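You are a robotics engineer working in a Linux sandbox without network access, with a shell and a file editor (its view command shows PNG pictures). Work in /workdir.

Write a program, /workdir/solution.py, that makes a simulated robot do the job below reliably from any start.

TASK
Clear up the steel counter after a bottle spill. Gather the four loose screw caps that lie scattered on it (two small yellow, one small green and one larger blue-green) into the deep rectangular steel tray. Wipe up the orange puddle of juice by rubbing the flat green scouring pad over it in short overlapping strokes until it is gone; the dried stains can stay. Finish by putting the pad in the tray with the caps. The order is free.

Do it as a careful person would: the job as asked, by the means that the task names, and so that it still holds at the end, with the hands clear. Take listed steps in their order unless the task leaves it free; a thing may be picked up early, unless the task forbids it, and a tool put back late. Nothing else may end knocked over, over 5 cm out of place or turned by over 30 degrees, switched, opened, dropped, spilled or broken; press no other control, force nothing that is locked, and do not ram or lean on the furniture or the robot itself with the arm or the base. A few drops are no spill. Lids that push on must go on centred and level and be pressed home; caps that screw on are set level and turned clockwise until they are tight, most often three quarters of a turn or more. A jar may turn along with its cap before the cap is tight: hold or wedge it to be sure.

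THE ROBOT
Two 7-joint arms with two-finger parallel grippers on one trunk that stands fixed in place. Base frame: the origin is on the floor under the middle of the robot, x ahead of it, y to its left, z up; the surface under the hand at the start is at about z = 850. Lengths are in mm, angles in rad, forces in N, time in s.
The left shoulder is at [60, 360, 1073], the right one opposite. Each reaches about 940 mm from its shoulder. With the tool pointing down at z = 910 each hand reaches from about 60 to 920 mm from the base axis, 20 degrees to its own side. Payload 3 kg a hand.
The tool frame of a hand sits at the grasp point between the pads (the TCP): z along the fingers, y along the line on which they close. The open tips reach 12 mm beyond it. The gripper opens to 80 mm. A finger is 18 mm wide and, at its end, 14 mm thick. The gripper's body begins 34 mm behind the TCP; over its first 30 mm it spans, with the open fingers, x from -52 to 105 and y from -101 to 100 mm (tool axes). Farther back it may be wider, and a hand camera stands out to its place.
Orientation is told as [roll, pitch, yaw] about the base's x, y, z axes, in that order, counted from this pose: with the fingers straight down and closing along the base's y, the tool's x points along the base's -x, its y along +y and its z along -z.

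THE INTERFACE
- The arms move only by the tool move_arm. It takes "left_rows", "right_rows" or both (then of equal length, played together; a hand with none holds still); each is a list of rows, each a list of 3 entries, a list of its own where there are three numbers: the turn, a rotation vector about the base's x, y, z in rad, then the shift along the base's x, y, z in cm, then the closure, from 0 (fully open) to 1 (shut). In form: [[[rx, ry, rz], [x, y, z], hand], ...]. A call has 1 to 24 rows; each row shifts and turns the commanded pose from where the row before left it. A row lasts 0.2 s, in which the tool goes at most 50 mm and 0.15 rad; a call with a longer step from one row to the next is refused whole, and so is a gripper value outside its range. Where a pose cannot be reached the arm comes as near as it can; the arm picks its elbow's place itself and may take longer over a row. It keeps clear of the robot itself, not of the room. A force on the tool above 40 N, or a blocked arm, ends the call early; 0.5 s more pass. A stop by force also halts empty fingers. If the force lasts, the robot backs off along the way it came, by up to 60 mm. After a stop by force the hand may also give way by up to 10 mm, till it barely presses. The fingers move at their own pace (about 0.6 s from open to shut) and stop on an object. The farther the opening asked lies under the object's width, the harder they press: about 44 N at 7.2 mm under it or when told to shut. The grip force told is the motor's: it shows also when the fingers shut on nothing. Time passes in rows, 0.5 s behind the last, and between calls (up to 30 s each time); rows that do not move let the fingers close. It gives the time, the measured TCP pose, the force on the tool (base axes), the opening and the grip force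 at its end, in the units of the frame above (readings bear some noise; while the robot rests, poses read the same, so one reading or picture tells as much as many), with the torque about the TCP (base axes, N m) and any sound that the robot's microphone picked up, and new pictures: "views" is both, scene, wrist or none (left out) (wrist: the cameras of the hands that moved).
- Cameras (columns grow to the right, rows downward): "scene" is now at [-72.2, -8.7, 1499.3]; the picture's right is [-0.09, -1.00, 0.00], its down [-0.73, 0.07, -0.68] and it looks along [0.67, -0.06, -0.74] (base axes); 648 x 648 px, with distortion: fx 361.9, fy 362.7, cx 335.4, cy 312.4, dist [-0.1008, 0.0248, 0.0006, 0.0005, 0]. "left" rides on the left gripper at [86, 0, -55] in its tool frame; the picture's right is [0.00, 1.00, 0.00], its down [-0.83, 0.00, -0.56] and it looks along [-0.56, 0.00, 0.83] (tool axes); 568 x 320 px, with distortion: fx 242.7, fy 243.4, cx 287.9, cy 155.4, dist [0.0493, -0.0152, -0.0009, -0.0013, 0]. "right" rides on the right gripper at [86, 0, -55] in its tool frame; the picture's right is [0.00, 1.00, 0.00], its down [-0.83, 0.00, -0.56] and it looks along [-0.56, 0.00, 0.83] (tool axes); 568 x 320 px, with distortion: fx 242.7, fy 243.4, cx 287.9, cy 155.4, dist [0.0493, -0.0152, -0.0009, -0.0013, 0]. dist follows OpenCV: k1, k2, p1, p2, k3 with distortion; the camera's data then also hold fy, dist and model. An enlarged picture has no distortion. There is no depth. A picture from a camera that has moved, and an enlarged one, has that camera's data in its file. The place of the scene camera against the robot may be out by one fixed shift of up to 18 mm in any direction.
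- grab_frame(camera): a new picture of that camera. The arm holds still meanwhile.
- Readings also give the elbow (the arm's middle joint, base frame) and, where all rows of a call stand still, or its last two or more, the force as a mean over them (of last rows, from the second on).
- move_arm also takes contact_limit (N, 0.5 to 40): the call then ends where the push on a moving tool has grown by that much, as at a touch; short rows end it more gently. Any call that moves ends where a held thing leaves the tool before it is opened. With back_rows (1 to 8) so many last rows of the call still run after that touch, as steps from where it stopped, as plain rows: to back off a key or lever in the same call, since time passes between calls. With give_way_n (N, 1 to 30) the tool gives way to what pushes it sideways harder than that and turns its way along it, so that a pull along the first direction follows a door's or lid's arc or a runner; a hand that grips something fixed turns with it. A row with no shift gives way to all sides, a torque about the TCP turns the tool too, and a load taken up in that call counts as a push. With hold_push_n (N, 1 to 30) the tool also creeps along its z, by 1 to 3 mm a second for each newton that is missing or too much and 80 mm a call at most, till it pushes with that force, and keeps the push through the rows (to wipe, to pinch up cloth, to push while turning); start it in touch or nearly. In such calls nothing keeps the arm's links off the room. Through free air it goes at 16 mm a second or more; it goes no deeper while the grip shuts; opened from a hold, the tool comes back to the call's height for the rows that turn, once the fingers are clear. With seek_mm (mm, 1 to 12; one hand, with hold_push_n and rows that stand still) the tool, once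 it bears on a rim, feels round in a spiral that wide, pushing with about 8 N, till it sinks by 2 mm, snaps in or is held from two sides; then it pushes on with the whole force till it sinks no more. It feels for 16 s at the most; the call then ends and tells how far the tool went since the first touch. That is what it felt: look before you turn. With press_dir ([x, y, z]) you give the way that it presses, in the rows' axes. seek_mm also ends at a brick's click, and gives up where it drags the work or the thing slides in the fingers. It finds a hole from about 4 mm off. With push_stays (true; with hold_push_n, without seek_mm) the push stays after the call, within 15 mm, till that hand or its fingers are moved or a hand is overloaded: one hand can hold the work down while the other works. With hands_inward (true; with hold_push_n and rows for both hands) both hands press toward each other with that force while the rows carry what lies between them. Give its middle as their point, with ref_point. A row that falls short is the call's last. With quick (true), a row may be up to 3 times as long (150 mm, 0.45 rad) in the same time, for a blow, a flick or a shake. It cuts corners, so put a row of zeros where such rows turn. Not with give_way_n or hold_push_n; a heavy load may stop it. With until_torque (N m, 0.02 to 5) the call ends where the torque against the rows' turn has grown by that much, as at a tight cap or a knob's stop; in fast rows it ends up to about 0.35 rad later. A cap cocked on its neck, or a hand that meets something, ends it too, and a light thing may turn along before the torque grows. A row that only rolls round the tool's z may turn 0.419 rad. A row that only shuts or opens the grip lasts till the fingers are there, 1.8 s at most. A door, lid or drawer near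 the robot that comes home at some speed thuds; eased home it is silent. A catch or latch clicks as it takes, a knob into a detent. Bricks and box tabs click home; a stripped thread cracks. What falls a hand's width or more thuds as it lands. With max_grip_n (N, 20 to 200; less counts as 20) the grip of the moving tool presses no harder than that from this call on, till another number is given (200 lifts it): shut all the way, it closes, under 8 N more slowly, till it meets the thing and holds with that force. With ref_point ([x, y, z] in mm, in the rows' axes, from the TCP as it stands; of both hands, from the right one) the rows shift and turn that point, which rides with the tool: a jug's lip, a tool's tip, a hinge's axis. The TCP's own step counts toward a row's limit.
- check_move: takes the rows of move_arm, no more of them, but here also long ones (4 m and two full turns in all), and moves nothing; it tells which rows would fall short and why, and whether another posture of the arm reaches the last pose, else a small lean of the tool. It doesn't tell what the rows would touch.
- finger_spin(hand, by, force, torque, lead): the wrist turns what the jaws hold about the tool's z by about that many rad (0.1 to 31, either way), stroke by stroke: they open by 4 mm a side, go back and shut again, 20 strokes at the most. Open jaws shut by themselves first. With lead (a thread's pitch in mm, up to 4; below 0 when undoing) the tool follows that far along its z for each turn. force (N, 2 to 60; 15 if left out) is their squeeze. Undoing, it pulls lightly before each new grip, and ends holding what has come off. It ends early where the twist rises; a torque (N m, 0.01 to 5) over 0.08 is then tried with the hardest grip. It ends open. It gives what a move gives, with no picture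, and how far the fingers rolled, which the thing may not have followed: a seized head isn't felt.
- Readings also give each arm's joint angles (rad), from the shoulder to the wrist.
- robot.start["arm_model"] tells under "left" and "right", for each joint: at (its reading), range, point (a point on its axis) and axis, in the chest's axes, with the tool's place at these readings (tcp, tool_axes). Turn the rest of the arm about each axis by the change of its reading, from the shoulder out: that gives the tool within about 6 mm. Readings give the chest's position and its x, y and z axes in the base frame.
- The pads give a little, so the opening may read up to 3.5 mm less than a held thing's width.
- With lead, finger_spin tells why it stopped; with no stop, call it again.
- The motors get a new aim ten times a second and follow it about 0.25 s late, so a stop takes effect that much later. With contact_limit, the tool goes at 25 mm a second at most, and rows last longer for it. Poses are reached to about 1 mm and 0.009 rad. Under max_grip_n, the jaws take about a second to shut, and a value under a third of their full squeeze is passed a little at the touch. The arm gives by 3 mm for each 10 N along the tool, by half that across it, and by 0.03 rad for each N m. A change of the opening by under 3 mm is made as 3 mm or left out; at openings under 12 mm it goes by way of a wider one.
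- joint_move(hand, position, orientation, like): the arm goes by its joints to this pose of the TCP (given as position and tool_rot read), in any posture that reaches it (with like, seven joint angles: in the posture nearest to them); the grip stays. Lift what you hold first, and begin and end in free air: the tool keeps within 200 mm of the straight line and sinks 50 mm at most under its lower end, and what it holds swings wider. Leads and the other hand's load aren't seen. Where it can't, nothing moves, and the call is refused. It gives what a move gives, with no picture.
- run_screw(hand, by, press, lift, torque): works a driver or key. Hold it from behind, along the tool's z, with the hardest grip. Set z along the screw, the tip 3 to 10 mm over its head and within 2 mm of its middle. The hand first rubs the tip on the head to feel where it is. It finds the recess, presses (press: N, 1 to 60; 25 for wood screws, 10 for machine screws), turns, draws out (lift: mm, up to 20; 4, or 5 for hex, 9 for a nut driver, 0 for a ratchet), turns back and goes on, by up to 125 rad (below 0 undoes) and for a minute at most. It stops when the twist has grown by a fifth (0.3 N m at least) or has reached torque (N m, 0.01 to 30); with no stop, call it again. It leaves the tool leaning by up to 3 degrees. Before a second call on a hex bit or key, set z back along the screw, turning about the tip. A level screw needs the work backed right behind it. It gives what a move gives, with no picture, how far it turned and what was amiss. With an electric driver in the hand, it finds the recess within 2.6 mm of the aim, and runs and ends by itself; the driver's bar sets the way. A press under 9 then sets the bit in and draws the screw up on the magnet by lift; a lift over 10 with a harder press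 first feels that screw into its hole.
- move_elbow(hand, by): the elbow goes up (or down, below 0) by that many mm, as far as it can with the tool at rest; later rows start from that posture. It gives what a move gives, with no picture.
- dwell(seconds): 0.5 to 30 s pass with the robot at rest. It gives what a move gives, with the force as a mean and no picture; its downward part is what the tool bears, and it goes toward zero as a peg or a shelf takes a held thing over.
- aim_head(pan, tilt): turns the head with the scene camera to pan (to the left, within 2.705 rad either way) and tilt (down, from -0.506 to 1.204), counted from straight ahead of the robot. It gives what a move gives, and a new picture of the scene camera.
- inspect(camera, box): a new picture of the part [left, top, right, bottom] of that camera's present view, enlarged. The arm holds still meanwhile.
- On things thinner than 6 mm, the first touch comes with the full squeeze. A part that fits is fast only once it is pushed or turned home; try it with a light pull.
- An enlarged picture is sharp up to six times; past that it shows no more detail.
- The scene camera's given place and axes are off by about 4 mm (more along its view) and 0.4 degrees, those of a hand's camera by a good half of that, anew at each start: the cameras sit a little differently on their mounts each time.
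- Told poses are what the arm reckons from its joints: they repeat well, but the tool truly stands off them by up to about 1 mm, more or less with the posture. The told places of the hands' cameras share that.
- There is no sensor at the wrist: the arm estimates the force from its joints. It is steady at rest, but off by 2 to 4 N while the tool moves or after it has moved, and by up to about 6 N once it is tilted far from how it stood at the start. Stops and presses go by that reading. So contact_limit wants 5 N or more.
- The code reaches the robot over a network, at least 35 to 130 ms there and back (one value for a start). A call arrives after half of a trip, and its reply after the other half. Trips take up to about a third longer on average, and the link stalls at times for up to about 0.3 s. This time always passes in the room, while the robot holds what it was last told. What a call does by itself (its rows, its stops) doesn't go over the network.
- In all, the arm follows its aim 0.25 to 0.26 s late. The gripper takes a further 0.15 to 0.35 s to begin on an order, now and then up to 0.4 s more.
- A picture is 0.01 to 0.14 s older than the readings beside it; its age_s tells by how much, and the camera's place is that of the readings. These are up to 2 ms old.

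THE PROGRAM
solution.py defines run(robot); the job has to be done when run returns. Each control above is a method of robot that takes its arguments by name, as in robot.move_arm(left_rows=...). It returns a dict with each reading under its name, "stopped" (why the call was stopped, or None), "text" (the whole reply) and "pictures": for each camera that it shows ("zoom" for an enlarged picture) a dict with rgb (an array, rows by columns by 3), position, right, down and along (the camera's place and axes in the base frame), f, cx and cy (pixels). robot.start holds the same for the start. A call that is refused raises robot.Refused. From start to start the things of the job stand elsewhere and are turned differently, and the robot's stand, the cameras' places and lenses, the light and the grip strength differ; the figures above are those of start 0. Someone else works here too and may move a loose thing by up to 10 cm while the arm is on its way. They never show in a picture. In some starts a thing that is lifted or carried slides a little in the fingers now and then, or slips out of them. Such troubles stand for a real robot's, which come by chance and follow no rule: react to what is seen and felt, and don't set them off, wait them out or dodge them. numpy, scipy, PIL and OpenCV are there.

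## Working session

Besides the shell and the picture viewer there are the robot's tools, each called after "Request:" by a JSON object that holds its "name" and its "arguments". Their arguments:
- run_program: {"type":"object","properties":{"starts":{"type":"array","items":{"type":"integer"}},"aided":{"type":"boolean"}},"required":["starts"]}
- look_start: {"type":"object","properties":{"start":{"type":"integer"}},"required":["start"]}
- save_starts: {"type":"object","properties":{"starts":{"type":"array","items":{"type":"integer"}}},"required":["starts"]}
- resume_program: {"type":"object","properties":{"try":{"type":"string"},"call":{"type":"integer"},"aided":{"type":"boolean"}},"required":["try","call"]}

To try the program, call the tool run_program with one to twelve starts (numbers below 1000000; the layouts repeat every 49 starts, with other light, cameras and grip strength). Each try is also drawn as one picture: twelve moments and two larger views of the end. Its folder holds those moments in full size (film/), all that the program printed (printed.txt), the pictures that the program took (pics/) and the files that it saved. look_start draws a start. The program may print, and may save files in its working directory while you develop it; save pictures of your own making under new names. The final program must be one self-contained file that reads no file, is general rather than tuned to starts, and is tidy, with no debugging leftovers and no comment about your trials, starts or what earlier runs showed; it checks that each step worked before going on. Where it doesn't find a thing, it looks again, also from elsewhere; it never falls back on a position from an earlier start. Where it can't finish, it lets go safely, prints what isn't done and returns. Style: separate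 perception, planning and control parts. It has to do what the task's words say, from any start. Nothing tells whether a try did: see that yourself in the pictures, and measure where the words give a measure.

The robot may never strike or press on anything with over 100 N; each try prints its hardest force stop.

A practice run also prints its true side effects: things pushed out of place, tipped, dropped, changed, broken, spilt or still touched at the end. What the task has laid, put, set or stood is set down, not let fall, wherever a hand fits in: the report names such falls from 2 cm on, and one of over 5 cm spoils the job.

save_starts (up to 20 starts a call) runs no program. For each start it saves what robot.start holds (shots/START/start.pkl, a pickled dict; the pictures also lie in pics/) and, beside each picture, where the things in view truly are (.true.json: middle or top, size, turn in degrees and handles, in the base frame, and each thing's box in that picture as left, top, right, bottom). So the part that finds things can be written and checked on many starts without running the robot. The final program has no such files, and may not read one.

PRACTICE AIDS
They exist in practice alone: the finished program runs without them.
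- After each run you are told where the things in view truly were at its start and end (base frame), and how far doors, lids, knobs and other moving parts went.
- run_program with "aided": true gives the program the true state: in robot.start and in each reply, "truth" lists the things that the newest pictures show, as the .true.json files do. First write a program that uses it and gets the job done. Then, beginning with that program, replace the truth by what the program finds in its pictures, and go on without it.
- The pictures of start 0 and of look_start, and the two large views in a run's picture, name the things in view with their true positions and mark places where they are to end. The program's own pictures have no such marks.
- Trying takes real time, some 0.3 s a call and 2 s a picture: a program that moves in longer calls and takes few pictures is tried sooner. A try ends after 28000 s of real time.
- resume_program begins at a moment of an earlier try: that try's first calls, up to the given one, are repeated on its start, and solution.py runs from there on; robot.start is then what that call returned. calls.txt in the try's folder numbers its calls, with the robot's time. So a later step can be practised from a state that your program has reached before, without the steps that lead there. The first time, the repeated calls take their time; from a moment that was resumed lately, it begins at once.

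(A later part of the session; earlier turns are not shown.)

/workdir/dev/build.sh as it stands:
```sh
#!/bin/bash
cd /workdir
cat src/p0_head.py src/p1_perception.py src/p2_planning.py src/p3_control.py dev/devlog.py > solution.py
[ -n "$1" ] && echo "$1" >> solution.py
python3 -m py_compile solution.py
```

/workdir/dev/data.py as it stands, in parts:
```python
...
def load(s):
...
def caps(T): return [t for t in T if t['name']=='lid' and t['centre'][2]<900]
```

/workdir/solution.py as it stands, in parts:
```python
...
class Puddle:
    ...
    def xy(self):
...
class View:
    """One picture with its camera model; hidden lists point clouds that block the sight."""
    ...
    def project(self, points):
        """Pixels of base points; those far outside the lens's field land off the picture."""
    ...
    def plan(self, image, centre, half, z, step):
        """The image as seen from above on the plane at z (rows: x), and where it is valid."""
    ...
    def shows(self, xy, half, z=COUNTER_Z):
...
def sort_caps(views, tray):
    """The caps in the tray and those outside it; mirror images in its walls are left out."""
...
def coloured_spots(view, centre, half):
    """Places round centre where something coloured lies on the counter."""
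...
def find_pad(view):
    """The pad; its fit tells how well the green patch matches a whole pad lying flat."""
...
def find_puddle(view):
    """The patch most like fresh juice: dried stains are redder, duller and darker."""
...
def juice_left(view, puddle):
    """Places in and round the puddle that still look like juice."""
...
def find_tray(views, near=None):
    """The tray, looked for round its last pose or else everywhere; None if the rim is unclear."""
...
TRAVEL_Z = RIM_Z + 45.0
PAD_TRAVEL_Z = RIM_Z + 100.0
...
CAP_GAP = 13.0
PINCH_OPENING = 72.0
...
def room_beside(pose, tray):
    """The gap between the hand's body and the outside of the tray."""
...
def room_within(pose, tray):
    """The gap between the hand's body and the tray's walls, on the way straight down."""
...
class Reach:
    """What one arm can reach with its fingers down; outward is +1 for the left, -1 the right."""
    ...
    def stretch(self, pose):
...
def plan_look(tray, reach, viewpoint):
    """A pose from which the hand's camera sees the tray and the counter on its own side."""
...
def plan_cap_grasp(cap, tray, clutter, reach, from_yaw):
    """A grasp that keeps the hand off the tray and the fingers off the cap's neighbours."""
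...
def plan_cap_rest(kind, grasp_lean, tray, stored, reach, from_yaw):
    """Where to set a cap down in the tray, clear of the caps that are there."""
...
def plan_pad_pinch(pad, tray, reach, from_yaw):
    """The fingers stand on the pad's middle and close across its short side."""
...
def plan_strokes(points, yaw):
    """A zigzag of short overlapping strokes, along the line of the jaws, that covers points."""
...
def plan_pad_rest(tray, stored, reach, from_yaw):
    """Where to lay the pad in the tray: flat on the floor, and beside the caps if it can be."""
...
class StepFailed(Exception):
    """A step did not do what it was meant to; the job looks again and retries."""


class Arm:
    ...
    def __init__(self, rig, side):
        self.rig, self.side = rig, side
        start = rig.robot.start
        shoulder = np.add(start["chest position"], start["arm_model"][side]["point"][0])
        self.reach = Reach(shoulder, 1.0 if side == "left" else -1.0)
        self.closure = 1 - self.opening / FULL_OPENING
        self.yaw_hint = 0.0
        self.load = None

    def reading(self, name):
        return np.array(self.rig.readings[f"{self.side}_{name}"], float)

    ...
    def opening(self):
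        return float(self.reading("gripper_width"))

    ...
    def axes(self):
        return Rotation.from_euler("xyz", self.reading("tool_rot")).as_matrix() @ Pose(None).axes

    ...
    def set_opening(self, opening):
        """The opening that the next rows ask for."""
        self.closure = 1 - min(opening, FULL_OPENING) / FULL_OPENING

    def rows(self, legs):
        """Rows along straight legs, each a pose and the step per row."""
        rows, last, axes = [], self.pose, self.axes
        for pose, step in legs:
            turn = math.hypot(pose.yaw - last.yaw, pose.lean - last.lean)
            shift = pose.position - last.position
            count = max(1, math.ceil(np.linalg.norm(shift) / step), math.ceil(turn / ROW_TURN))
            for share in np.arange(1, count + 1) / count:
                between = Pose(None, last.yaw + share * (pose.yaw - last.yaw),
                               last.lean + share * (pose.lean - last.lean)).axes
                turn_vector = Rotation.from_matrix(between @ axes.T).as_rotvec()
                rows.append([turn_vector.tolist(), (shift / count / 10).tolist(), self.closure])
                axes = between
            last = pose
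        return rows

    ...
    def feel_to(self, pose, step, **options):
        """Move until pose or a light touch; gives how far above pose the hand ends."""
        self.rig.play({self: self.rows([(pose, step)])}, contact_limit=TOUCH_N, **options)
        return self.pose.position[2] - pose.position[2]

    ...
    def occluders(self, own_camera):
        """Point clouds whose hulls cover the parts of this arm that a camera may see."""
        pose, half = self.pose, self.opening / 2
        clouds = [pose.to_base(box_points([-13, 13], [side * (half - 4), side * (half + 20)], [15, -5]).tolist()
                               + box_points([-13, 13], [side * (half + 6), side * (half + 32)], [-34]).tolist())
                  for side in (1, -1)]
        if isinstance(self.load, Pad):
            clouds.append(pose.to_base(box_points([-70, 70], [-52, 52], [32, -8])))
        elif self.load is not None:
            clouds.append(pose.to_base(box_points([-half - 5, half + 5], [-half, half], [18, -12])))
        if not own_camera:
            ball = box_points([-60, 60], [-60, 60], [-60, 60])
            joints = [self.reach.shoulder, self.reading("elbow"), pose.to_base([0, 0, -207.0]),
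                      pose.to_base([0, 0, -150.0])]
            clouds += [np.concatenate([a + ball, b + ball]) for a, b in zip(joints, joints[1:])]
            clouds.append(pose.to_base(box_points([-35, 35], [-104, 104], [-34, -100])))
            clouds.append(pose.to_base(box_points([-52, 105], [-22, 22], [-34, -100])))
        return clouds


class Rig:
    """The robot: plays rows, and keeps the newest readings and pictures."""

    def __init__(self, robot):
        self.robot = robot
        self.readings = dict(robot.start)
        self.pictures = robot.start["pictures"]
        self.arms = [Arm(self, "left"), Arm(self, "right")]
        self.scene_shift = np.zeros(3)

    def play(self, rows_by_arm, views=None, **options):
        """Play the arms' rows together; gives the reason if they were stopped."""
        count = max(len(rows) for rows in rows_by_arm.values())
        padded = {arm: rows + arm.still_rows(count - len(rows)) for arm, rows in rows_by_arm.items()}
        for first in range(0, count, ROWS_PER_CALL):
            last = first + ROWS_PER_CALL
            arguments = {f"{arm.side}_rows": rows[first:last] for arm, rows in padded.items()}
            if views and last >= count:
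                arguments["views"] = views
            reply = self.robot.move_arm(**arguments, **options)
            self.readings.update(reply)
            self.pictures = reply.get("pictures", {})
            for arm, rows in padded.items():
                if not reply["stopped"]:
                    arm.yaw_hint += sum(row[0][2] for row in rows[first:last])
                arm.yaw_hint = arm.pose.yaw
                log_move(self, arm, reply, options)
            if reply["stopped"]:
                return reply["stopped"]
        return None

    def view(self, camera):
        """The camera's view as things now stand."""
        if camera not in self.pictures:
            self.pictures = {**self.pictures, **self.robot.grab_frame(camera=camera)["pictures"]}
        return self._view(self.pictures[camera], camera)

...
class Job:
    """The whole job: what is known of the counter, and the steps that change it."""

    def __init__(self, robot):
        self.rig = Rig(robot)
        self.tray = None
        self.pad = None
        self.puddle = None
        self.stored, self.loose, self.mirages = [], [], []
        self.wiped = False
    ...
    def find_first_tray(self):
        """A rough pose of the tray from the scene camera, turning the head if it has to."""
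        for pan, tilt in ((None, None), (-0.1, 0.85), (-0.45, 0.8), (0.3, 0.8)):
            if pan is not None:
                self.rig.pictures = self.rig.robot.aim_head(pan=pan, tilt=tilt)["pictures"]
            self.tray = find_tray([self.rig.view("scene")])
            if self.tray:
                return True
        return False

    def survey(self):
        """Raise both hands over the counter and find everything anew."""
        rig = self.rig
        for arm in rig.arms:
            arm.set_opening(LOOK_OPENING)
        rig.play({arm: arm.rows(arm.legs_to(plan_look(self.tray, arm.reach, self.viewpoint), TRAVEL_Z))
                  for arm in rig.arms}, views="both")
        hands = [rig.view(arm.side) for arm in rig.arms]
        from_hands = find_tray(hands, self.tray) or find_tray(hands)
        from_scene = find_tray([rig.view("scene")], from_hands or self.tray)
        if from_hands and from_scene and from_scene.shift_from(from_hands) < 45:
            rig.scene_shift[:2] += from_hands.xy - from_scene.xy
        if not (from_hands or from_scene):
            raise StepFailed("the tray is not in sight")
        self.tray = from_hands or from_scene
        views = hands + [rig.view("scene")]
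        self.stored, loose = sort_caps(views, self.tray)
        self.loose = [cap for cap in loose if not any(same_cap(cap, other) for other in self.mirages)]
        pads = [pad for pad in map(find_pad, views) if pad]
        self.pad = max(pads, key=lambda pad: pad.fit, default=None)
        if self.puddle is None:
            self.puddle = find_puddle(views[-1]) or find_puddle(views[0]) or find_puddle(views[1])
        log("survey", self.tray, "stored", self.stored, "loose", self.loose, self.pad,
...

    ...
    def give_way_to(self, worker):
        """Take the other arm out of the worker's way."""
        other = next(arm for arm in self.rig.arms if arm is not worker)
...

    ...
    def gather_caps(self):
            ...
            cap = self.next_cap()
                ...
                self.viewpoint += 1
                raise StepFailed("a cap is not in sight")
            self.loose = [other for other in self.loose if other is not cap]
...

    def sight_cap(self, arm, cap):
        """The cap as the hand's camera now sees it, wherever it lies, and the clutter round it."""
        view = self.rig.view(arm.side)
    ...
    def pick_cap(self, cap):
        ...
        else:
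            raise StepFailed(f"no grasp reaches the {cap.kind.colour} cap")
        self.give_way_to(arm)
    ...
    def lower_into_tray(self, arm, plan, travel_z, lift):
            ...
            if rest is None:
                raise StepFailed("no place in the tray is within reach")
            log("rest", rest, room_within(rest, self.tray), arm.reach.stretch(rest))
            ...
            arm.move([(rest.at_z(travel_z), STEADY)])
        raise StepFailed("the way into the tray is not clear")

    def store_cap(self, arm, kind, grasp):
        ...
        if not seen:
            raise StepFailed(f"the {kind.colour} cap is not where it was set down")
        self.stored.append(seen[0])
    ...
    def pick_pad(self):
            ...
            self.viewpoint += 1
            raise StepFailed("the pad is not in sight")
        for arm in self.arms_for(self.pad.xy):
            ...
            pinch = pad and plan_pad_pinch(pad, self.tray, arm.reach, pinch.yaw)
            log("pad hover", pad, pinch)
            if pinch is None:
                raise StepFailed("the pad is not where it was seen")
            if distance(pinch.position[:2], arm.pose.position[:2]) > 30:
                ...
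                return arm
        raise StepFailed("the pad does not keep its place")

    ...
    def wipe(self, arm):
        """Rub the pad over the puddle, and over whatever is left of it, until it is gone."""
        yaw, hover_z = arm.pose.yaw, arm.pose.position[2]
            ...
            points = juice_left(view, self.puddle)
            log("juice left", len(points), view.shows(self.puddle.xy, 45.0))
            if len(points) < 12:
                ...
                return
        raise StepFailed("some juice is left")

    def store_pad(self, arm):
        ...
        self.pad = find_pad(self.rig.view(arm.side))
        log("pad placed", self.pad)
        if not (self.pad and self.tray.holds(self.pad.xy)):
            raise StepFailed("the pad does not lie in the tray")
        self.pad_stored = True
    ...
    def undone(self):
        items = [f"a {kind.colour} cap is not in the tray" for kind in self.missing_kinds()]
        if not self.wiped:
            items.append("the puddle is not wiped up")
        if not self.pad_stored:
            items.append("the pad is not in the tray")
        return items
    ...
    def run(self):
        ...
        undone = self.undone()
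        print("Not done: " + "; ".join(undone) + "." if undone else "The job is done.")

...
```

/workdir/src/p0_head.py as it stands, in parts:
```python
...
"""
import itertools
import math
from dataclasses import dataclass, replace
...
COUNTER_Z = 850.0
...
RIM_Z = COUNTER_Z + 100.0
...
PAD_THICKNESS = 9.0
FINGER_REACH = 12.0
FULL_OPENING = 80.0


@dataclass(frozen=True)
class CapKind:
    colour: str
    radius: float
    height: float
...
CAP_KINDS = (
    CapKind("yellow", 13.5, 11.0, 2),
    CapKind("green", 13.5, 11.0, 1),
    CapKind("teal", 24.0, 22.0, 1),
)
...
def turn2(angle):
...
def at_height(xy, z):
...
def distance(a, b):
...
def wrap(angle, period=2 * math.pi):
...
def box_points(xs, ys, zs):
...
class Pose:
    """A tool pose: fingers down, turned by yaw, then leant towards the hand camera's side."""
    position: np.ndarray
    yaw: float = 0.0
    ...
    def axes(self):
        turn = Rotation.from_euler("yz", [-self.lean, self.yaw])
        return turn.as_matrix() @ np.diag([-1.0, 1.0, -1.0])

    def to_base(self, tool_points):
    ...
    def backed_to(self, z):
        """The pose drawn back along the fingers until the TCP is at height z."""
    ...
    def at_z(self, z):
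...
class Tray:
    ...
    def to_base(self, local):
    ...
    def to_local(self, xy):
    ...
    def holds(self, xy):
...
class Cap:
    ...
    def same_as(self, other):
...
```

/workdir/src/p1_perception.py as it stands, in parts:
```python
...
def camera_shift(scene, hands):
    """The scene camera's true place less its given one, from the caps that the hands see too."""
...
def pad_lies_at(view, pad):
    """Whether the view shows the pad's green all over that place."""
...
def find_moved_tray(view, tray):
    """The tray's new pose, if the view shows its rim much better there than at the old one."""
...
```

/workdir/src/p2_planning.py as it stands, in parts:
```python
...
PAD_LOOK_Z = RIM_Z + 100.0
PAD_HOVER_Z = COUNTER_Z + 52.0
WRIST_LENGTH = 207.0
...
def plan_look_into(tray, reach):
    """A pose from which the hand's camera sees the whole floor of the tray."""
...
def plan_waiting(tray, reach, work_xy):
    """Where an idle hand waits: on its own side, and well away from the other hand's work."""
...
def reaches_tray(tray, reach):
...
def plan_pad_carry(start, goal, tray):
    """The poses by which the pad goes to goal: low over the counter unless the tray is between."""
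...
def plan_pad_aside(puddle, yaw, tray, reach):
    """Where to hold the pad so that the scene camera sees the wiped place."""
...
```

```bash
cd /workdir && cat > src/p3_control.py <<'E'
# ---------------------------------------------------------------------------- control

FAST, STEADY, SLOW, GUARDED, CREEP = 45.0, 25.0, 10.0, 6.0, 3.5   # mm per row
ROW_TURN = 0.13
ROWS_PER_CALL = 24
TOUCH_N = 8.0
CAP_GRIP_N = 25.0
PAD_GRIP_N = 200.0
PINCH_PUSH_N = (11.0, 13.0, 16.0, 19.0)
WIPE_PUSH_N = 9.0
WIPE_STEP = 15.0
WIPE_PASSES = 4
LOOK_OPENING = 14.0
JUICE_SPECK = 20          # mm2 of tint that may be mere grain
ATTEMPTS = 8
ROUNDS = 2
HEAD_AIMS = ((-0.1, 0.85), (-0.45, 0.8), (0.3, 0.8))


class StepFailed(Exception):
    """A step did not do what it was meant to; the job looks again and retries."""


class Arm:
    """One arm: its readings, its moves and what it carries."""

    def __init__(self, rig, side):
        self.rig, self.side = rig, side
        start = rig.robot.start
        shoulder = np.add(start["chest position"], start["arm_model"][side]["point"][0])
        self.reach = Reach(shoulder, 1.0 if side == "left" else -1.0)
        self.closure = 1 - self.opening / FULL_OPENING
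        self.yaw_hint = 0.0
        self.load = None
        self.picked_at = None

    def reading(self, name):
        return np.array(self.rig.readings[f"{self.side}_{name}"], float)

    @property
    def opening(self):
        return float(self.reading("gripper_width"))

    @property
    def axes(self):
        return Rotation.from_euler("xyz", self.reading("tool_rot")).as_matrix() @ FINGERS_DOWN

    @property
    def pose(self):
        _, pitch, yaw = self.reading("tool_rot")
        return Pose(self.reading("position"), self.yaw_hint + wrap(yaw - self.yaw_hint), -pitch)

    @property
    def holds_load(self):
        """Whether the jaws' opening fits what they are meant to hold."""
        if isinstance(self.load, Cap):
            return 0.5 * self.load.kind.height < self.opening < 2 * self.load.kind.radius + 6
        return self.load is not None and 1.5 < self.opening < 4 * PAD_THICKNESS

    def check_load(self):
        if not self.holds_load:
            raise StepFailed(f"the {self.side} hand does not hold its load")

    def set_opening(self, opening):
        """The opening that the next rows ask for."""
        self.closure = 1 - min(opening, FULL_OPENING) / FULL_OPENING

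    def rows(self, legs):
        """Rows along straight legs, each a pose and the step per row."""
        rows, last, axes = [], self.pose, self.axes
        for pose, step in legs:
            turn = math.hypot(pose.yaw - last.yaw, pose.lean - last.lean)
            shift = pose.position - last.position
            count = max(1, math.ceil(np.linalg.norm(shift) / step), math.ceil(turn / ROW_TURN))
            for share in np.arange(1, count + 1) / count:
                between = tool_axes(last.yaw + share * (pose.yaw - last.yaw),
                                    last.lean + share * (pose.lean - last.lean))
                turn_vector = Rotation.from_matrix(between @ axes.T).as_rotvec()
                turn_vector *= min(1.0, 1.1 * ROW_TURN / max(np.linalg.norm(turn_vector), 1e-9))
                rows.append([turn_vector.tolist(), (shift / count / 10).tolist(), self.closure])
                axes = Rotation.from_rotvec(turn_vector).as_matrix() @ axes
            last = pose
        return rows

    def still_rows(self, count):
        return [[[0.0] * 3, [0.0] * 3, self.closure]] * count

    def move(self, legs, **options):
        """Follow the legs; the hand must end at the last pose."""
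        stopped = self.rig.play({self: self.rows(legs)}, **options)
        if stopped or distance(self.pose.position, legs[-1][0].position) > 15:
            raise StepFailed(f"the {self.side} hand did not arrive ({stopped or 'out of reach'})")

    def feel_to(self, pose, step, **options):
        """Move until pose or a light touch; gives how far above pose the hand ends."""
        self.rig.play({self: self.rows([(pose, step)])}, contact_limit=TOUCH_N, **options)
        return self.pose.position[2] - pose.position[2]

    def grip(self, opening, rows=2, **options):
        self.set_opening(opening)
        self.rig.play({self: self.still_rows(rows)}, **options)

    def take(self, load, place):
        self.load, self.picked_at = load, place
        self.check_load()

    def release(self):
        self.grip(PINCH_OPENING if isinstance(self.load, Pad) else self.opening + CAP_GAP + 1)
        self.load = None

    def occluders(self, own_camera):
        """Point clouds whose hulls cover the parts of this arm that a camera may see."""
        pose, half = self.pose, self.opening / 2
        finger = np.concatenate([box_points([-13, 13], [half - 4, half + 20], [15, -5]),
                                 box_points([-13, 13], [half + 6, half + 32], [-34])])
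        parts = [finger, finger * [1, -1, 1]]
        if isinstance(self.load, Pad):
            parts.append(box_points([-70, 70], [-52, 52], [32, -8]))
        elif self.load is not None:
            parts.append(box_points([-half - 5, half + 5], [-half, half], [18, -12]))
        if own_camera:
            return [pose.to_base(part) for part in parts]
        parts += [box_points([-35, 35], [-104, 104], [-34, -100]),
                  box_points([-52, 105], [-22, 22], [-34, -100])]
        ball = box_points([-60, 60], [-60, 60], [-60, 60])
        joints = [self.reach.shoulder, self.reading("elbow"),
                  *pose.to_base([[0, 0, -WRIST_LENGTH], [0, 0, -150.0]])]
        links = [np.concatenate([a + ball, b + ball]) for a, b in zip(joints, joints[1:])]
        return [pose.to_base(part) for part in parts] + links


class Rig:
    """The robot: plays rows, and keeps the newest readings and pictures."""

    def __init__(self, robot):
        self.robot = robot
        self.readings = dict(robot.start)
        self.pictures = robot.start["pictures"]
        self.arms = [Arm(self, "left"), Arm(self, "right")]
        self.scene_shift = None

    def call(self, control, **arguments):
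        try:
            return getattr(self.robot, control)(**arguments)
        except self.robot.Refused as refusal:
            raise StepFailed(f"{control} was refused ({refusal})") from refusal

    def play(self, rows_by_arm, views=None, **options):
        """Play the arms' rows together; gives the reason if they were stopped."""
        count = max(len(rows) for rows in rows_by_arm.values())
        padded = {arm: rows + arm.still_rows(count - len(rows)) for arm, rows in rows_by_arm.items()}
        for first in range(0, count, ROWS_PER_CALL):
            last = first + ROWS_PER_CALL
            arguments = {f"{arm.side}_rows": rows[first:last] for arm, rows in padded.items()}
            if views and last >= count:
                arguments["views"] = views
            reply = self.call("move_arm", **arguments, **options)
            self.readings.update(reply)
            self.pictures = reply.get("pictures") or {}
            for arm, rows in padded.items():
                arm.yaw_hint += sum(row[0][2] for row in rows[first:last]) / 2
                arm.yaw_hint = arm.pose.yaw
                log_move(self, arm, reply, options)
            if reply["stopped"]:
                return reply["stopped"]
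        return None

    def aim_head(self, pan, tilt):
        self.pictures = self.call("aim_head", pan=pan, tilt=tilt)["pictures"]

    def view(self, camera):
        """The camera's view as things now stand."""
        if camera not in self.pictures:
            self.pictures = {**self.pictures, **self.call("grab_frame", camera=camera)["pictures"]}
        return self._view(self.pictures[camera], camera)

    def scene_close_up(self, xy, half, z):
        """An enlarged view from the scene camera of the level square round xy."""
        scene = self.view("scene")
        corners = scene.project(at_height(xy, z) + box_points([-half, half], [-half, half], [0]))
        size = np.array(scene.clear.shape[::-1])
        box = [*np.clip(corners.min(0), 0, size - 20), *np.clip(corners.max(0), 20, size)]
        reply = self.call("inspect", camera="scene", box=[int(edge) for edge in box])
        return self._view(reply["pictures"]["zoom"], "scene")

    def _view(self, picture, camera):
        if camera == "scene" and self.scene_shift is not None:
            picture = {**picture, "position": picture["position"] + self.scene_shift}
        hidden = [cloud for arm in self.arms for cloud in arm.occluders(arm.side == camera)]
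        return View(picture, hidden)


class Job:
    """The whole job: what is known of the counter, and the steps that change it."""

    def __init__(self, robot):
        self.rig = Rig(robot)
        self.tray = self.pad = self.puddle = None
        self.stored, self.loose, self.setbacks = [], [], []
        self.wiped = False
        self.surveyed = False
        self.failed_pinches = 0
        self.viewpoint = 0

    # Looking.

    def first_look(self):
        """A rough pose of the tray from the scene camera, turning the head if it has to."""
        for aim in (None,) + HEAD_AIMS:
            if aim:
                self.rig.aim_head(*aim)
            scene = self.rig.view("scene")
            self.note_puddle(find_puddle(scene))
            self.tray = find_tray([scene])
            if self.tray:
                return
        raise StepFailed("the tray is not in sight")

    def survey(self):
        """Raise both hands beside the tray and find everything on the counter anew."""
        rig = self.rig
        if self.tray is None:
            self.first_look()
        rows = {}
        for arm in rig.arms:
            if arm.load is None:
                arm.set_opening(LOOK_OPENING)
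            rows[arm] = arm.rows(self.legs_to(arm, plan_look(self.tray, arm.reach, self.viewpoint)))
        rig.play(rows, views="both")
        hands = [rig.view(arm.side) for arm in rig.arms]
        if rig.scene_shift is None:
            rig.scene_shift = camera_shift(rig.view("scene"), hands)
        scene = rig.view("scene")
        tray = find_tray([scene], self.tray) or find_tray([scene]) or find_tray(hands, self.tray)
        if tray is None:
            self.tray = None
            raise StepFailed("the tray is not in sight")
        self.note_tray(find_tray([rig.scene_close_up(tray.xy, 260.0, RIM_Z)], tray) or tray)
        views = hands + [scene]
        self.note_loose(sort_caps(views, self.tray)[1])
        self.pad = max(filter(None, map(find_pad, views)), key=lambda pad: pad.fit, default=None)
        for view in views:
            self.note_puddle(find_puddle(view))
        self.surveyed = True
        log("survey", self.tray, "stored", self.stored, "loose", self.loose, self.pad, self.puddle and self.puddle.xy, rig.scene_shift)

    def look_into_tray(self):
        """Look down into the tray for what lies there."""
        arm = min(self.rig.arms, key=lambda arm: arm.reach.stretch(plan_look_into(self.tray, arm.reach)))
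        self.make_way(arm, self.tray.xy)
        arm.set_opening(FULL_OPENING)
        arm.move(self.legs_to(arm, plan_look_into(self.tray, arm.reach)), views="wrist")
        view = self.rig.view(arm.side)
        seen = sort_caps([view], self.tray)[0]
        for kind in CAP_KINDS:
            if len(of_kind(seen, kind)) >= len(of_kind(self.stored, kind)):
                self.stored = [cap for cap in self.stored if cap.kind != kind] + of_kind(seen, kind)
        self.note_loose(self.loose)
        pad = find_pad(view)
        if pad and self.tray.holds(pad.xy):
            self.pad = pad
        log("in tray", seen, pad)

    def follow_tray(self):
        """Check the tray with the scene camera; tells whether it has been moved."""
        moved = find_moved_tray(self.rig.view("scene"), self.tray)
        if moved:
            log("TRAY MOVED", moved)
            self.note_tray(moved)
        return moved is not None

    def note_tray(self, tray):
        tray = replace(tray, yaw=self.tray.yaw + wrap(tray.yaw - self.tray.yaw, math.pi))
        self.stored = [replace(cap, xy=tray.to_base(self.tray.to_local(cap.xy))) for cap in self.stored]
        self.tray = tray

    def note_loose(self, loose):
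        """A cap that two cameras see on the counter is not counted as in the tray."""
        self.loose = loose
        self.stored = [cap for kind in CAP_KINDS for cap in
                       of_kind(self.stored, kind)[:max(kind.count - self.surely_loose(kind), 0)]]

    def note_puddle(self, puddle):
        """Keep the newest sight of the puddle that shows about all of it."""
        known = self.puddle
        if puddle and (known is None or (distance(puddle.xy, known.xy) < 60
                                         and puddle.area > 0.85 * known.area)):
            self.puddle = puddle

    def surely_loose(self, kind):
        return sum(cap.sightings > 1 for cap in of_kind(self.loose, kind))

    def lacking(self, kind):
        return kind.count - len(of_kind(self.stored, kind))

    @property
    def pad_stored(self):
        return bool(self.pad and self.tray and self.tray.holds(self.pad.xy))

    # Moving about.

    def way_up(self, pose, z=TRAVEL_Z):
        """The pose at height z by which a hand leaves pose, or comes to it."""
        return pose.at_z(z) if self.tray.holds(pose.position[:2]) else pose.backed_to(z)

    def legs_to(self, arm, pose, travel_z=TRAVEL_Z):
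        """Up over the tray's rim if the hand is lower than that, then straight to pose."""
        low = arm.pose.position[2] < travel_z - 15
        return [(self.way_up(arm.pose, travel_z), STEADY)] * low + [(pose, FAST)]

    def make_way(self, worker, work_xy):
        """Take the other arm out of the worker's way."""
        other = next(arm for arm in self.rig.arms if arm is not worker)
        waiting = plan_waiting(self.tray, other.reach, work_xy)
        if distance(other.pose.position, waiting.position) > 60:
            other.move(self.legs_to(other, waiting))

    def choose_arm(self, xy, plan):
        """The arm for a thing at xy, and its plan; the one on that side of the tray comes first."""
        for arm in sorted(self.rig.arms, key=lambda arm: arm.reach.outward * (self.tray.xy[1] - xy[1])):
            pose = plan(arm.reach)
            if pose and reaches_tray(self.tray, arm.reach):
                self.make_way(arm, xy)
                return arm, pose
        raise StepFailed("neither hand can take the thing where it lies")

    def lay_in_tray(self, arm, plan, travel_z):
        """Carry the load over the tray, lower it until it rests, let go and draw back."""
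        self.make_way(arm, self.tray.xy)
        for _ in range(3):
            rest = plan()
            if rest is None:
                raise StepFailed("no place in the tray is within reach")
            log("rest", rest, room_within(rest, self.tray), arm.reach.stretch(rest))
            arm.move(self.legs_to(arm, rest.at_z(travel_z), travel_z), views="both")
            arm.check_load()
            if self.follow_tray():
                continue
            short = arm.feel_to(rest.at_z(rest.position[2] + 30), GUARDED)
            if short < 6:
                arm.feel_to(rest, CREEP)
                arm.check_load()
                arm.release()
                arm.move([(rest.at_z(travel_z), STEADY)], views="wrist")
                return rest
            arm.check_load()
            self.survey()
        raise StepFailed("the way into the tray is not clear")

    def put_back(self, arm):
        """Set the load down where it was picked up."""
        above = self.way_up(arm.picked_at, PAD_TRAVEL_Z)
        arm.move(self.legs_to(arm, above, PAD_TRAVEL_Z))
        arm.feel_to(arm.picked_at, GUARDED)

    def let_go(self):
        """Set down whatever a hand still holds, and draw the hands up."""
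        for arm in self.rig.arms:
            if arm.holds_load:
                try:
                    self.put_back(arm)
                except StepFailed:
                    arm.feel_to(arm.pose.at_z(COUNTER_Z + FINGER_REACH + 2), GUARDED)
            if arm.load is not None:
                arm.release()
            if arm.pose.position[2] < TRAVEL_Z - 15:
                self.rig.play({arm: arm.rows([(self.way_up(arm.pose), SLOW)])})

    # The caps.

    def gather_caps(self):
        if any(self.surely_loose(kind) < self.lacking(kind) for kind in CAP_KINDS):
            self.look_into_tray()
        while any(self.lacking(kind) for kind in CAP_KINDS):
            cap = self.next_cap()
            if cap is None:
                self.viewpoint += 1
                raise StepFailed("a cap is not in sight")
            self.loose = [other for other in self.loose if other is not cap]
            self.setbacks.append(cap)
            self.store_cap(self.pick_cap(cap))
            self.setbacks.pop()

    def next_cap(self):
        """Of the likeliest caps, the one that has given least trouble; then from right to left."""
        def trouble(cap):
            return sum(cap.same_as(other) for other in self.setbacks)

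        wanted = []
        for kind in CAP_KINDS:
            hopeful = [cap for cap in of_kind(self.loose, kind) if trouble(cap) < 2 * cap.sightings]
            hopeful.sort(key=lambda cap: (-cap.sightings, trouble(cap)))
            wanted += hopeful[:self.lacking(kind)]
        return min(wanted, key=lambda cap: (trouble(cap), cap.xy[1]), default=None)

    def sight_cap(self, arm, cap):
        """The cap as the hand's camera now sees it, wherever it lies, and the clutter round it."""
        view = self.rig.view(arm.side)
        seen = of_kind(sort_caps([view], self.tray)[1], cap.kind)
        if not seen:
            return None, []
        cap = min(seen, key=lambda other: distance(other.xy, cap.xy) - 100 * other.fit)
        return cap, coloured_spots(view, cap.xy, 110.0)

    def pick_cap(self, cap):
        """Come over the cap, find it afresh, see on the way down that it is still there, and grip."""
        clutter = [other.xy for other in self.loose]
        arm, grasp = self.choose_arm(
            cap.xy, lambda reach: plan_cap_grasp(cap, self.tray, clutter, reach, reach.working_yaw))
        arm.set_opening(2 * (cap.kind.radius + CAP_GAP))
        doubted = None
        for _ in range(5):
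            arm.move(self.legs_to(arm, grasp.backed_to(TRAVEL_Z)), views="both")
            self.follow_tray()
            name = f"the {cap.kind.colour} cap"
            cap, clutter = self.sight_cap(arm, cap)
            if cap is None:
                raise StepFailed(f"{name} is not where it was seen")
            grasp = plan_cap_grasp(cap, self.tray, clutter, arm.reach, grasp.yaw)
            log("hover", cap, grasp, grasp and room_beside(grasp, self.tray))
            if grasp is None:
                raise StepFailed(f"no grasp reaches {name}")
            if distance(grasp.backed_to(TRAVEL_Z).position, arm.pose.position) > 40:
                continue
            arm.move([(grasp.backed_to(TRAVEL_Z), STEADY)])
            near = grasp.backed_to(grasp.position[2] + cap.kind.height + 14)
            arm.move([(near, GUARDED)], contact_limit=TOUCH_N, views="wrist")
            seen, _ = self.sight_cap(arm, cap)
            log("near", seen)
            if seen and distance(seen.xy, cap.xy) < 10:
                grasp = replace(grasp, position=grasp.position + at_height((seen.xy - cap.xy) / 3, 0))
            elif doubted is None or distance(doubted.xy, cap.xy) > 4:
                doubted = cap
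                continue
            if arm.feel_to(grasp, CREEP) > 4:
                raise StepFailed(f"the fingers met something beside {name}")
            arm.grip(0.0, max_grip_n=CAP_GRIP_N)
            arm.take(cap, grasp)
            return arm
        raise StepFailed("the cap does not keep its place")

    def store_cap(self, arm):
        kind, grasp = arm.load.kind, arm.picked_at
        rest = self.lay_in_tray(
            arm, lambda: plan_cap_rest(kind, grasp, self.tray, self.stored, arm.reach), TRAVEL_Z)
        seen = of_kind(sort_caps([self.rig.view(arm.side)], self.tray)[0], kind)
        seen = [cap for cap in seen if distance(cap.xy, rest.position[:2]) < 22]
        log("placed", seen)
        if not seen:
            raise StepFailed(f"the {kind.colour} cap is not where it was set down")
        self.stored.append(seen[0])

    # The pad.

    def use_pad(self):
        """Wipe up the puddle with the pad, and lay the pad in the tray."""
        if self.pad is None or self.pad_stored:
            self.look_into_tray()
        if self.pad is None:
            self.viewpoint += 1
            raise StepFailed("the pad is not in sight")
        if self.wiped and self.pad_stored:
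            return
        arm = self.pick_pad()
        if not self.wiped:
            self.wipe(arm)
        self.store_pad(arm)

    def pick_pad(self):
        """Come over the pad, find it afresh, see on the way down that it is still there, and pinch."""
        arm, pinch = self.choose_arm(
            self.pad.xy, lambda reach: plan_pad_pinch(self.pad, self.tray, reach, reach.working_yaw))
        arm.set_opening(PINCH_OPENING)
        doubted = None
        for _ in range(5):
            arm.move(self.legs_to(arm, pinch.at_z(PAD_LOOK_Z)), views="both")
            self.follow_tray()
            pad = find_pad(self.rig.view(arm.side))
            pinch = pad and plan_pad_pinch(pad, self.tray, arm.reach, pinch.yaw)
            log("pad hover", pad, pinch)
            if pinch is None:
                raise StepFailed("the pad is not where it was seen")
            if distance(pinch.position[:2], arm.pose.position[:2]) > 30:
                continue
            arm.move([(pinch.at_z(TRAVEL_Z), STEADY)])
            arm.move([(pinch.at_z(pinch.position[2] + 30), GUARDED)], contact_limit=TOUCH_N, views="wrist")
            still_there = pad_lies_at(self.rig.view(arm.side), pad)
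            log("pad near", still_there)
            if still_there or (doubted and distance(doubted.xy, pad.xy) < 6):
                self.pinch_pad(arm, pad, pinch)
                return arm
            doubted = pad
        raise StepFailed("the pad does not keep its place")

    def pinch_pad(self, arm, pad, pinch):
        """Press the open fingers on the pad and shut them, so that it rises in a fold between them."""
        push = PINCH_PUSH_N[min(self.failed_pinches, len(PINCH_PUSH_N) - 1)]
        arm.feel_to(pinch.at_z(pinch.position[2] - 2), CREEP)
        arm.grip(PINCH_OPENING, rows=5, hold_push_n=push, max_grip_n=PAD_GRIP_N)
        arm.grip(0.0, rows=6, hold_push_n=push)
        self.pad = None
        self.failed_pinches += 1
        arm.take(pad, pinch)
        arm.move([(pinch.at_z(PAD_HOVER_Z + 4), SLOW)])
        arm.check_load()
        self.failed_pinches -= 1

    def carry_pad(self, arm, goal, **options):
        arm.move([(pose, STEADY) for pose in plan_pad_carry(arm.pose, goal, self.tray)], **options)
        arm.check_load()

    def wipe(self, arm):
        """Rub the pad over the puddle, and over whatever is left of it, until it is gone."""
        yaw = arm.pose.yaw
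        if self.puddle is None:
            self.survey()
        if self.puddle is None:
            self.viewpoint += 1
            raise StepFailed("the puddle is not in sight")
        self.make_way(arm, self.puddle.xy)
        juice = self.puddle.outline
        for _ in range(WIPE_PASSES):
            strokes = plan_strokes(juice, yaw, self.tray)
            if len(strokes) < 2:
                raise StepFailed("the tray leaves no room to wipe")
            self.rub(arm, strokes)
            self.carry_pad(arm, plan_pad_aside(self.puddle, yaw, self.tray, arm.reach), views="scene")
            juice = self.check_puddle()
            if self.wiped:
                return
        raise StepFailed("some juice is left")

    def rub(self, arm, strokes):
        """Press the pad on the counter, follow the strokes, and lift it off."""
        self.carry_pad(arm, strokes[0].at_z(PAD_HOVER_Z))
        if arm.feel_to(strokes[0], CREEP) > 20:
            raise StepFailed("the pad met something above the counter")
        arm.grip(0.0, rows=3, hold_push_n=WIPE_PUSH_N)
        level = arm.pose.position[2]
        rows = arm.rows([(pose.at_z(level), WIPE_STEP) for pose in strokes[1:]])
        stopped = self.rig.play({arm: rows}, hold_push_n=WIPE_PUSH_N)
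        if stopped:
            raise StepFailed(f"the strokes were cut short ({stopped})")
        arm.move([(strokes[-1].at_z(PAD_HOVER_Z + 4), SLOW)])
        arm.check_load()

    def check_puddle(self):
        """Look closely at the puddle's place; gives the spots where juice is left."""
        view = self.rig.scene_close_up(self.puddle.xy, 110.0, COUNTER_Z)
        juice = juice_left(view, self.puddle)
        self.wiped = len(juice) < JUICE_SPECK
        log("juice left", len(juice), view.shows(self.puddle.xy, 45.0))
        return juice

    def store_pad(self, arm):
        yaw = arm.pose.yaw
        self.lay_in_tray(arm, lambda: plan_pad_rest(self.tray, self.stored, arm.reach, yaw), PAD_TRAVEL_Z)
        self.pad = find_pad(self.rig.view(arm.side))
        log("pad placed", self.pad)
        if not self.pad_stored:
            raise StepFailed("the pad does not lie in the tray")

    # The whole.

    def final_check(self):
        """With the hands drawn clear, see how the counter and the tray now stand."""
        self.survey()
        if self.puddle is not None:
            self.check_puddle()
        if self.undone():
            self.look_into_tray()

    def undone(self):
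        items = [f"a {kind.colour} cap is not in the tray" for kind in CAP_KINDS if self.lacking(kind)]
        if not self.wiped:
            items.append("the puddle is not wiped up")
        if not self.pad_stored:
            items.append("the pad is not in the tray")
        return items

    def persist(self, step):
        """Do a step; after a failure let go, look again and retry."""
        for _ in range(ATTEMPTS):
            try:
                if not self.surveyed:
                    self.survey()
                step()
                return
            except StepFailed as failure:
                print(f"Looking again: {failure}.")
                self.surveyed = False
                with contextlib.suppress(StepFailed):
                    self.let_go()

    def run(self):
        for _ in range(ROUNDS):
            for step in (self.gather_caps, self.use_pad, self.final_check):
                self.persist(step)
            if not self.undone():
                print("The caps and the pad are in the tray, and the puddle is wiped up.")
                return
        print("Not done: " + "; ".join(self.undone()) + ".")


def run(robot):
    Job(robot).run()
E
python3 - <<'E'
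p='src/p0_head.py'; s=open(p).read()
s=s.replace("import itertools\n","import contextlib\nimport itertools\n")
s=s.replace('''@dataclass(frozen=True)
class Pose:
    """A tool pose: fingers down, turned by yaw, then leant towards the hand camera's side."""
''','''def tool_axes(yaw, lean):
    """Fingers down, turned by yaw, then leant towards the hand camera's side."""
    c, s = math.cos(lean), math.sin(lean)
    turn = np.eye(3)
    turn[:2, :2] = turn2(yaw)
    return turn @ np.array([[c, 0.0, -s], [0.0, 1.0, 0.0], [s, 0.0, c]]) @ FINGERS_DOWN


@dataclass(frozen=True)
class Pose:
''')
s=s.replace("""        turn = Rotation.from_euler("yz", [-self.lean, self.yaw])
        return turn.as_matrix() @ np.diag([-1.0, 1.0, -1.0])
""","""        return tool_axes(self.yaw, self.lean)
""")
s=s.replace("FULL_OPENING = 80.0\n","FULL_OPENING = 80.0\nFINGERS_DOWN = np.diag([-1.0, 1.0, -1.0])\n")
s=s.replace('''@dataclass(frozen=True)
class Pad:''','''def of_kind(caps, kind):
    return [cap for cap in caps if cap.kind == kind]


@dataclass(frozen=True)
class Pad:''')
open(p,'w').write(s)
p='src/p3_control.py'; s=open(p).read()
s=s.replace("""        if tray is None:
            self.tray = None
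            raise""","""        if tray is None:
            rig.aim_head(*HEAD_AIMS[self.viewpoint % len(HEAD_AIMS)])
            self.viewpoint += 1
            raise""")
s=s.replace("low = arm.pose.position[2] < travel_z - 15\n        return [(self.way_up(arm.pose, travel_z), STEADY)] * low + [(pose, FAST)]",
"if arm.pose.position[2] < travel_z - 15:\n            return [(self.way_up(arm.pose, travel_z), STEADY), (pose, FAST)]\n        return [(pose, FAST)]")
s=s.replace(''', views="scene")''',''', views="both")''')
open(p,'w').write(s)
E
cat > dev/devlog.py <<'E'


# ---- development logging
import time as _time
_T0 = _time.time()
np.set_printoptions(precision=1, suppress=True)
def _fmt(x):
    if isinstance(x, Cap): return f"{x.kind.colour}{x.xy}{x.fit:.2f}x{x.sightings}"
    if isinstance(x, Tray): return f"Tray{x.xy}{math.degrees(x.yaw):.1f}"
    if isinstance(x, Pad): return f"Pad{x.xy}{math.degrees(x.yaw):.1f}/{x.fit:.2f}"
    if isinstance(x, Pose): return f"Pose{x.position}y{math.degrees(x.yaw):.0f}l{math.degrees(x.lean):.0f}"
    if isinstance(x, list): return "[" + " ".join(_fmt(y) for y in x) + "]"
    if isinstance(x, float): return f"{x:.2f}"
    return str(x)
_LOG = None
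def _out(text):
    global _LOG
    if _LOG is None: _LOG = open("log.txt", "w")
    print(text, file=_LOG, flush=True)
def log(*a): _out("  # " + " ".join(_fmt(x) for x in a))
def log_move(rig, arm, reply, options):
    o = ",".join(f"{k[:4]}{v}" for k, v in options.items())
    _out(f"[{_time.time()-_T0:.0f}] t={reply['clock']:.1f} {arm.side[0]} {_fmt(arm.pose)} F={arm.reading('contact_force')} w={arm.opening} g={arm.reading('grip_force')} {o} {(reply['stopped'] or '')[:130]}")
    if reply.get("truth") and reply.get("pictures"):
        _out("      T " + " ".join(f"{t['name'][:5]}{[round(v) for v in t['centre']]}" + (f"tilt{t['tilt']}" if t.get('tilt') else "") + (f"y{t['yaw']:.0f}" if t['name']=='steel pan' else "") for t in reply["truth"]
              if t["name"] in ("steel pan", "scouring pad") or (t["name"] == "lid" and t["size"][0] < 60)))
_print = print
def print(*a, **k):
    _print(*a, **k)
    if "file" not in k: _out("!! " + " ".join(map(str, a)))
def dev_survey_only():
    def go(self):
        self.survey(); self.look_into_tray()
    Job.run = go
def dev_caps_only():
    def go(self):
        self.persist(self.gather_caps); self.persist(self.look_into_tray); print(self.undone()[:-2])
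    Job.run = go
def dev_pad_only():
    def go(self):
        self.persist(self.use_pad); self.persist(self.final_check); print(self.undone())
    Job.run = go
E
dev/build.sh "dev_survey_only()"; python3 - <<'E'
import solution as S, numpy as np
from scipy.spatial.transform import Rotation
print(np.abs(S.tool_axes(.7,.3)-Rotation.from_euler("yz",[-.3,.7]).as_matrix()@S.FINGERS_DOWN).max())
E
python3 -m pyflakes solution.py 2>&1 | head
```

```text
2.220446049250313e-16
python3.13: No module named pyflakes
```

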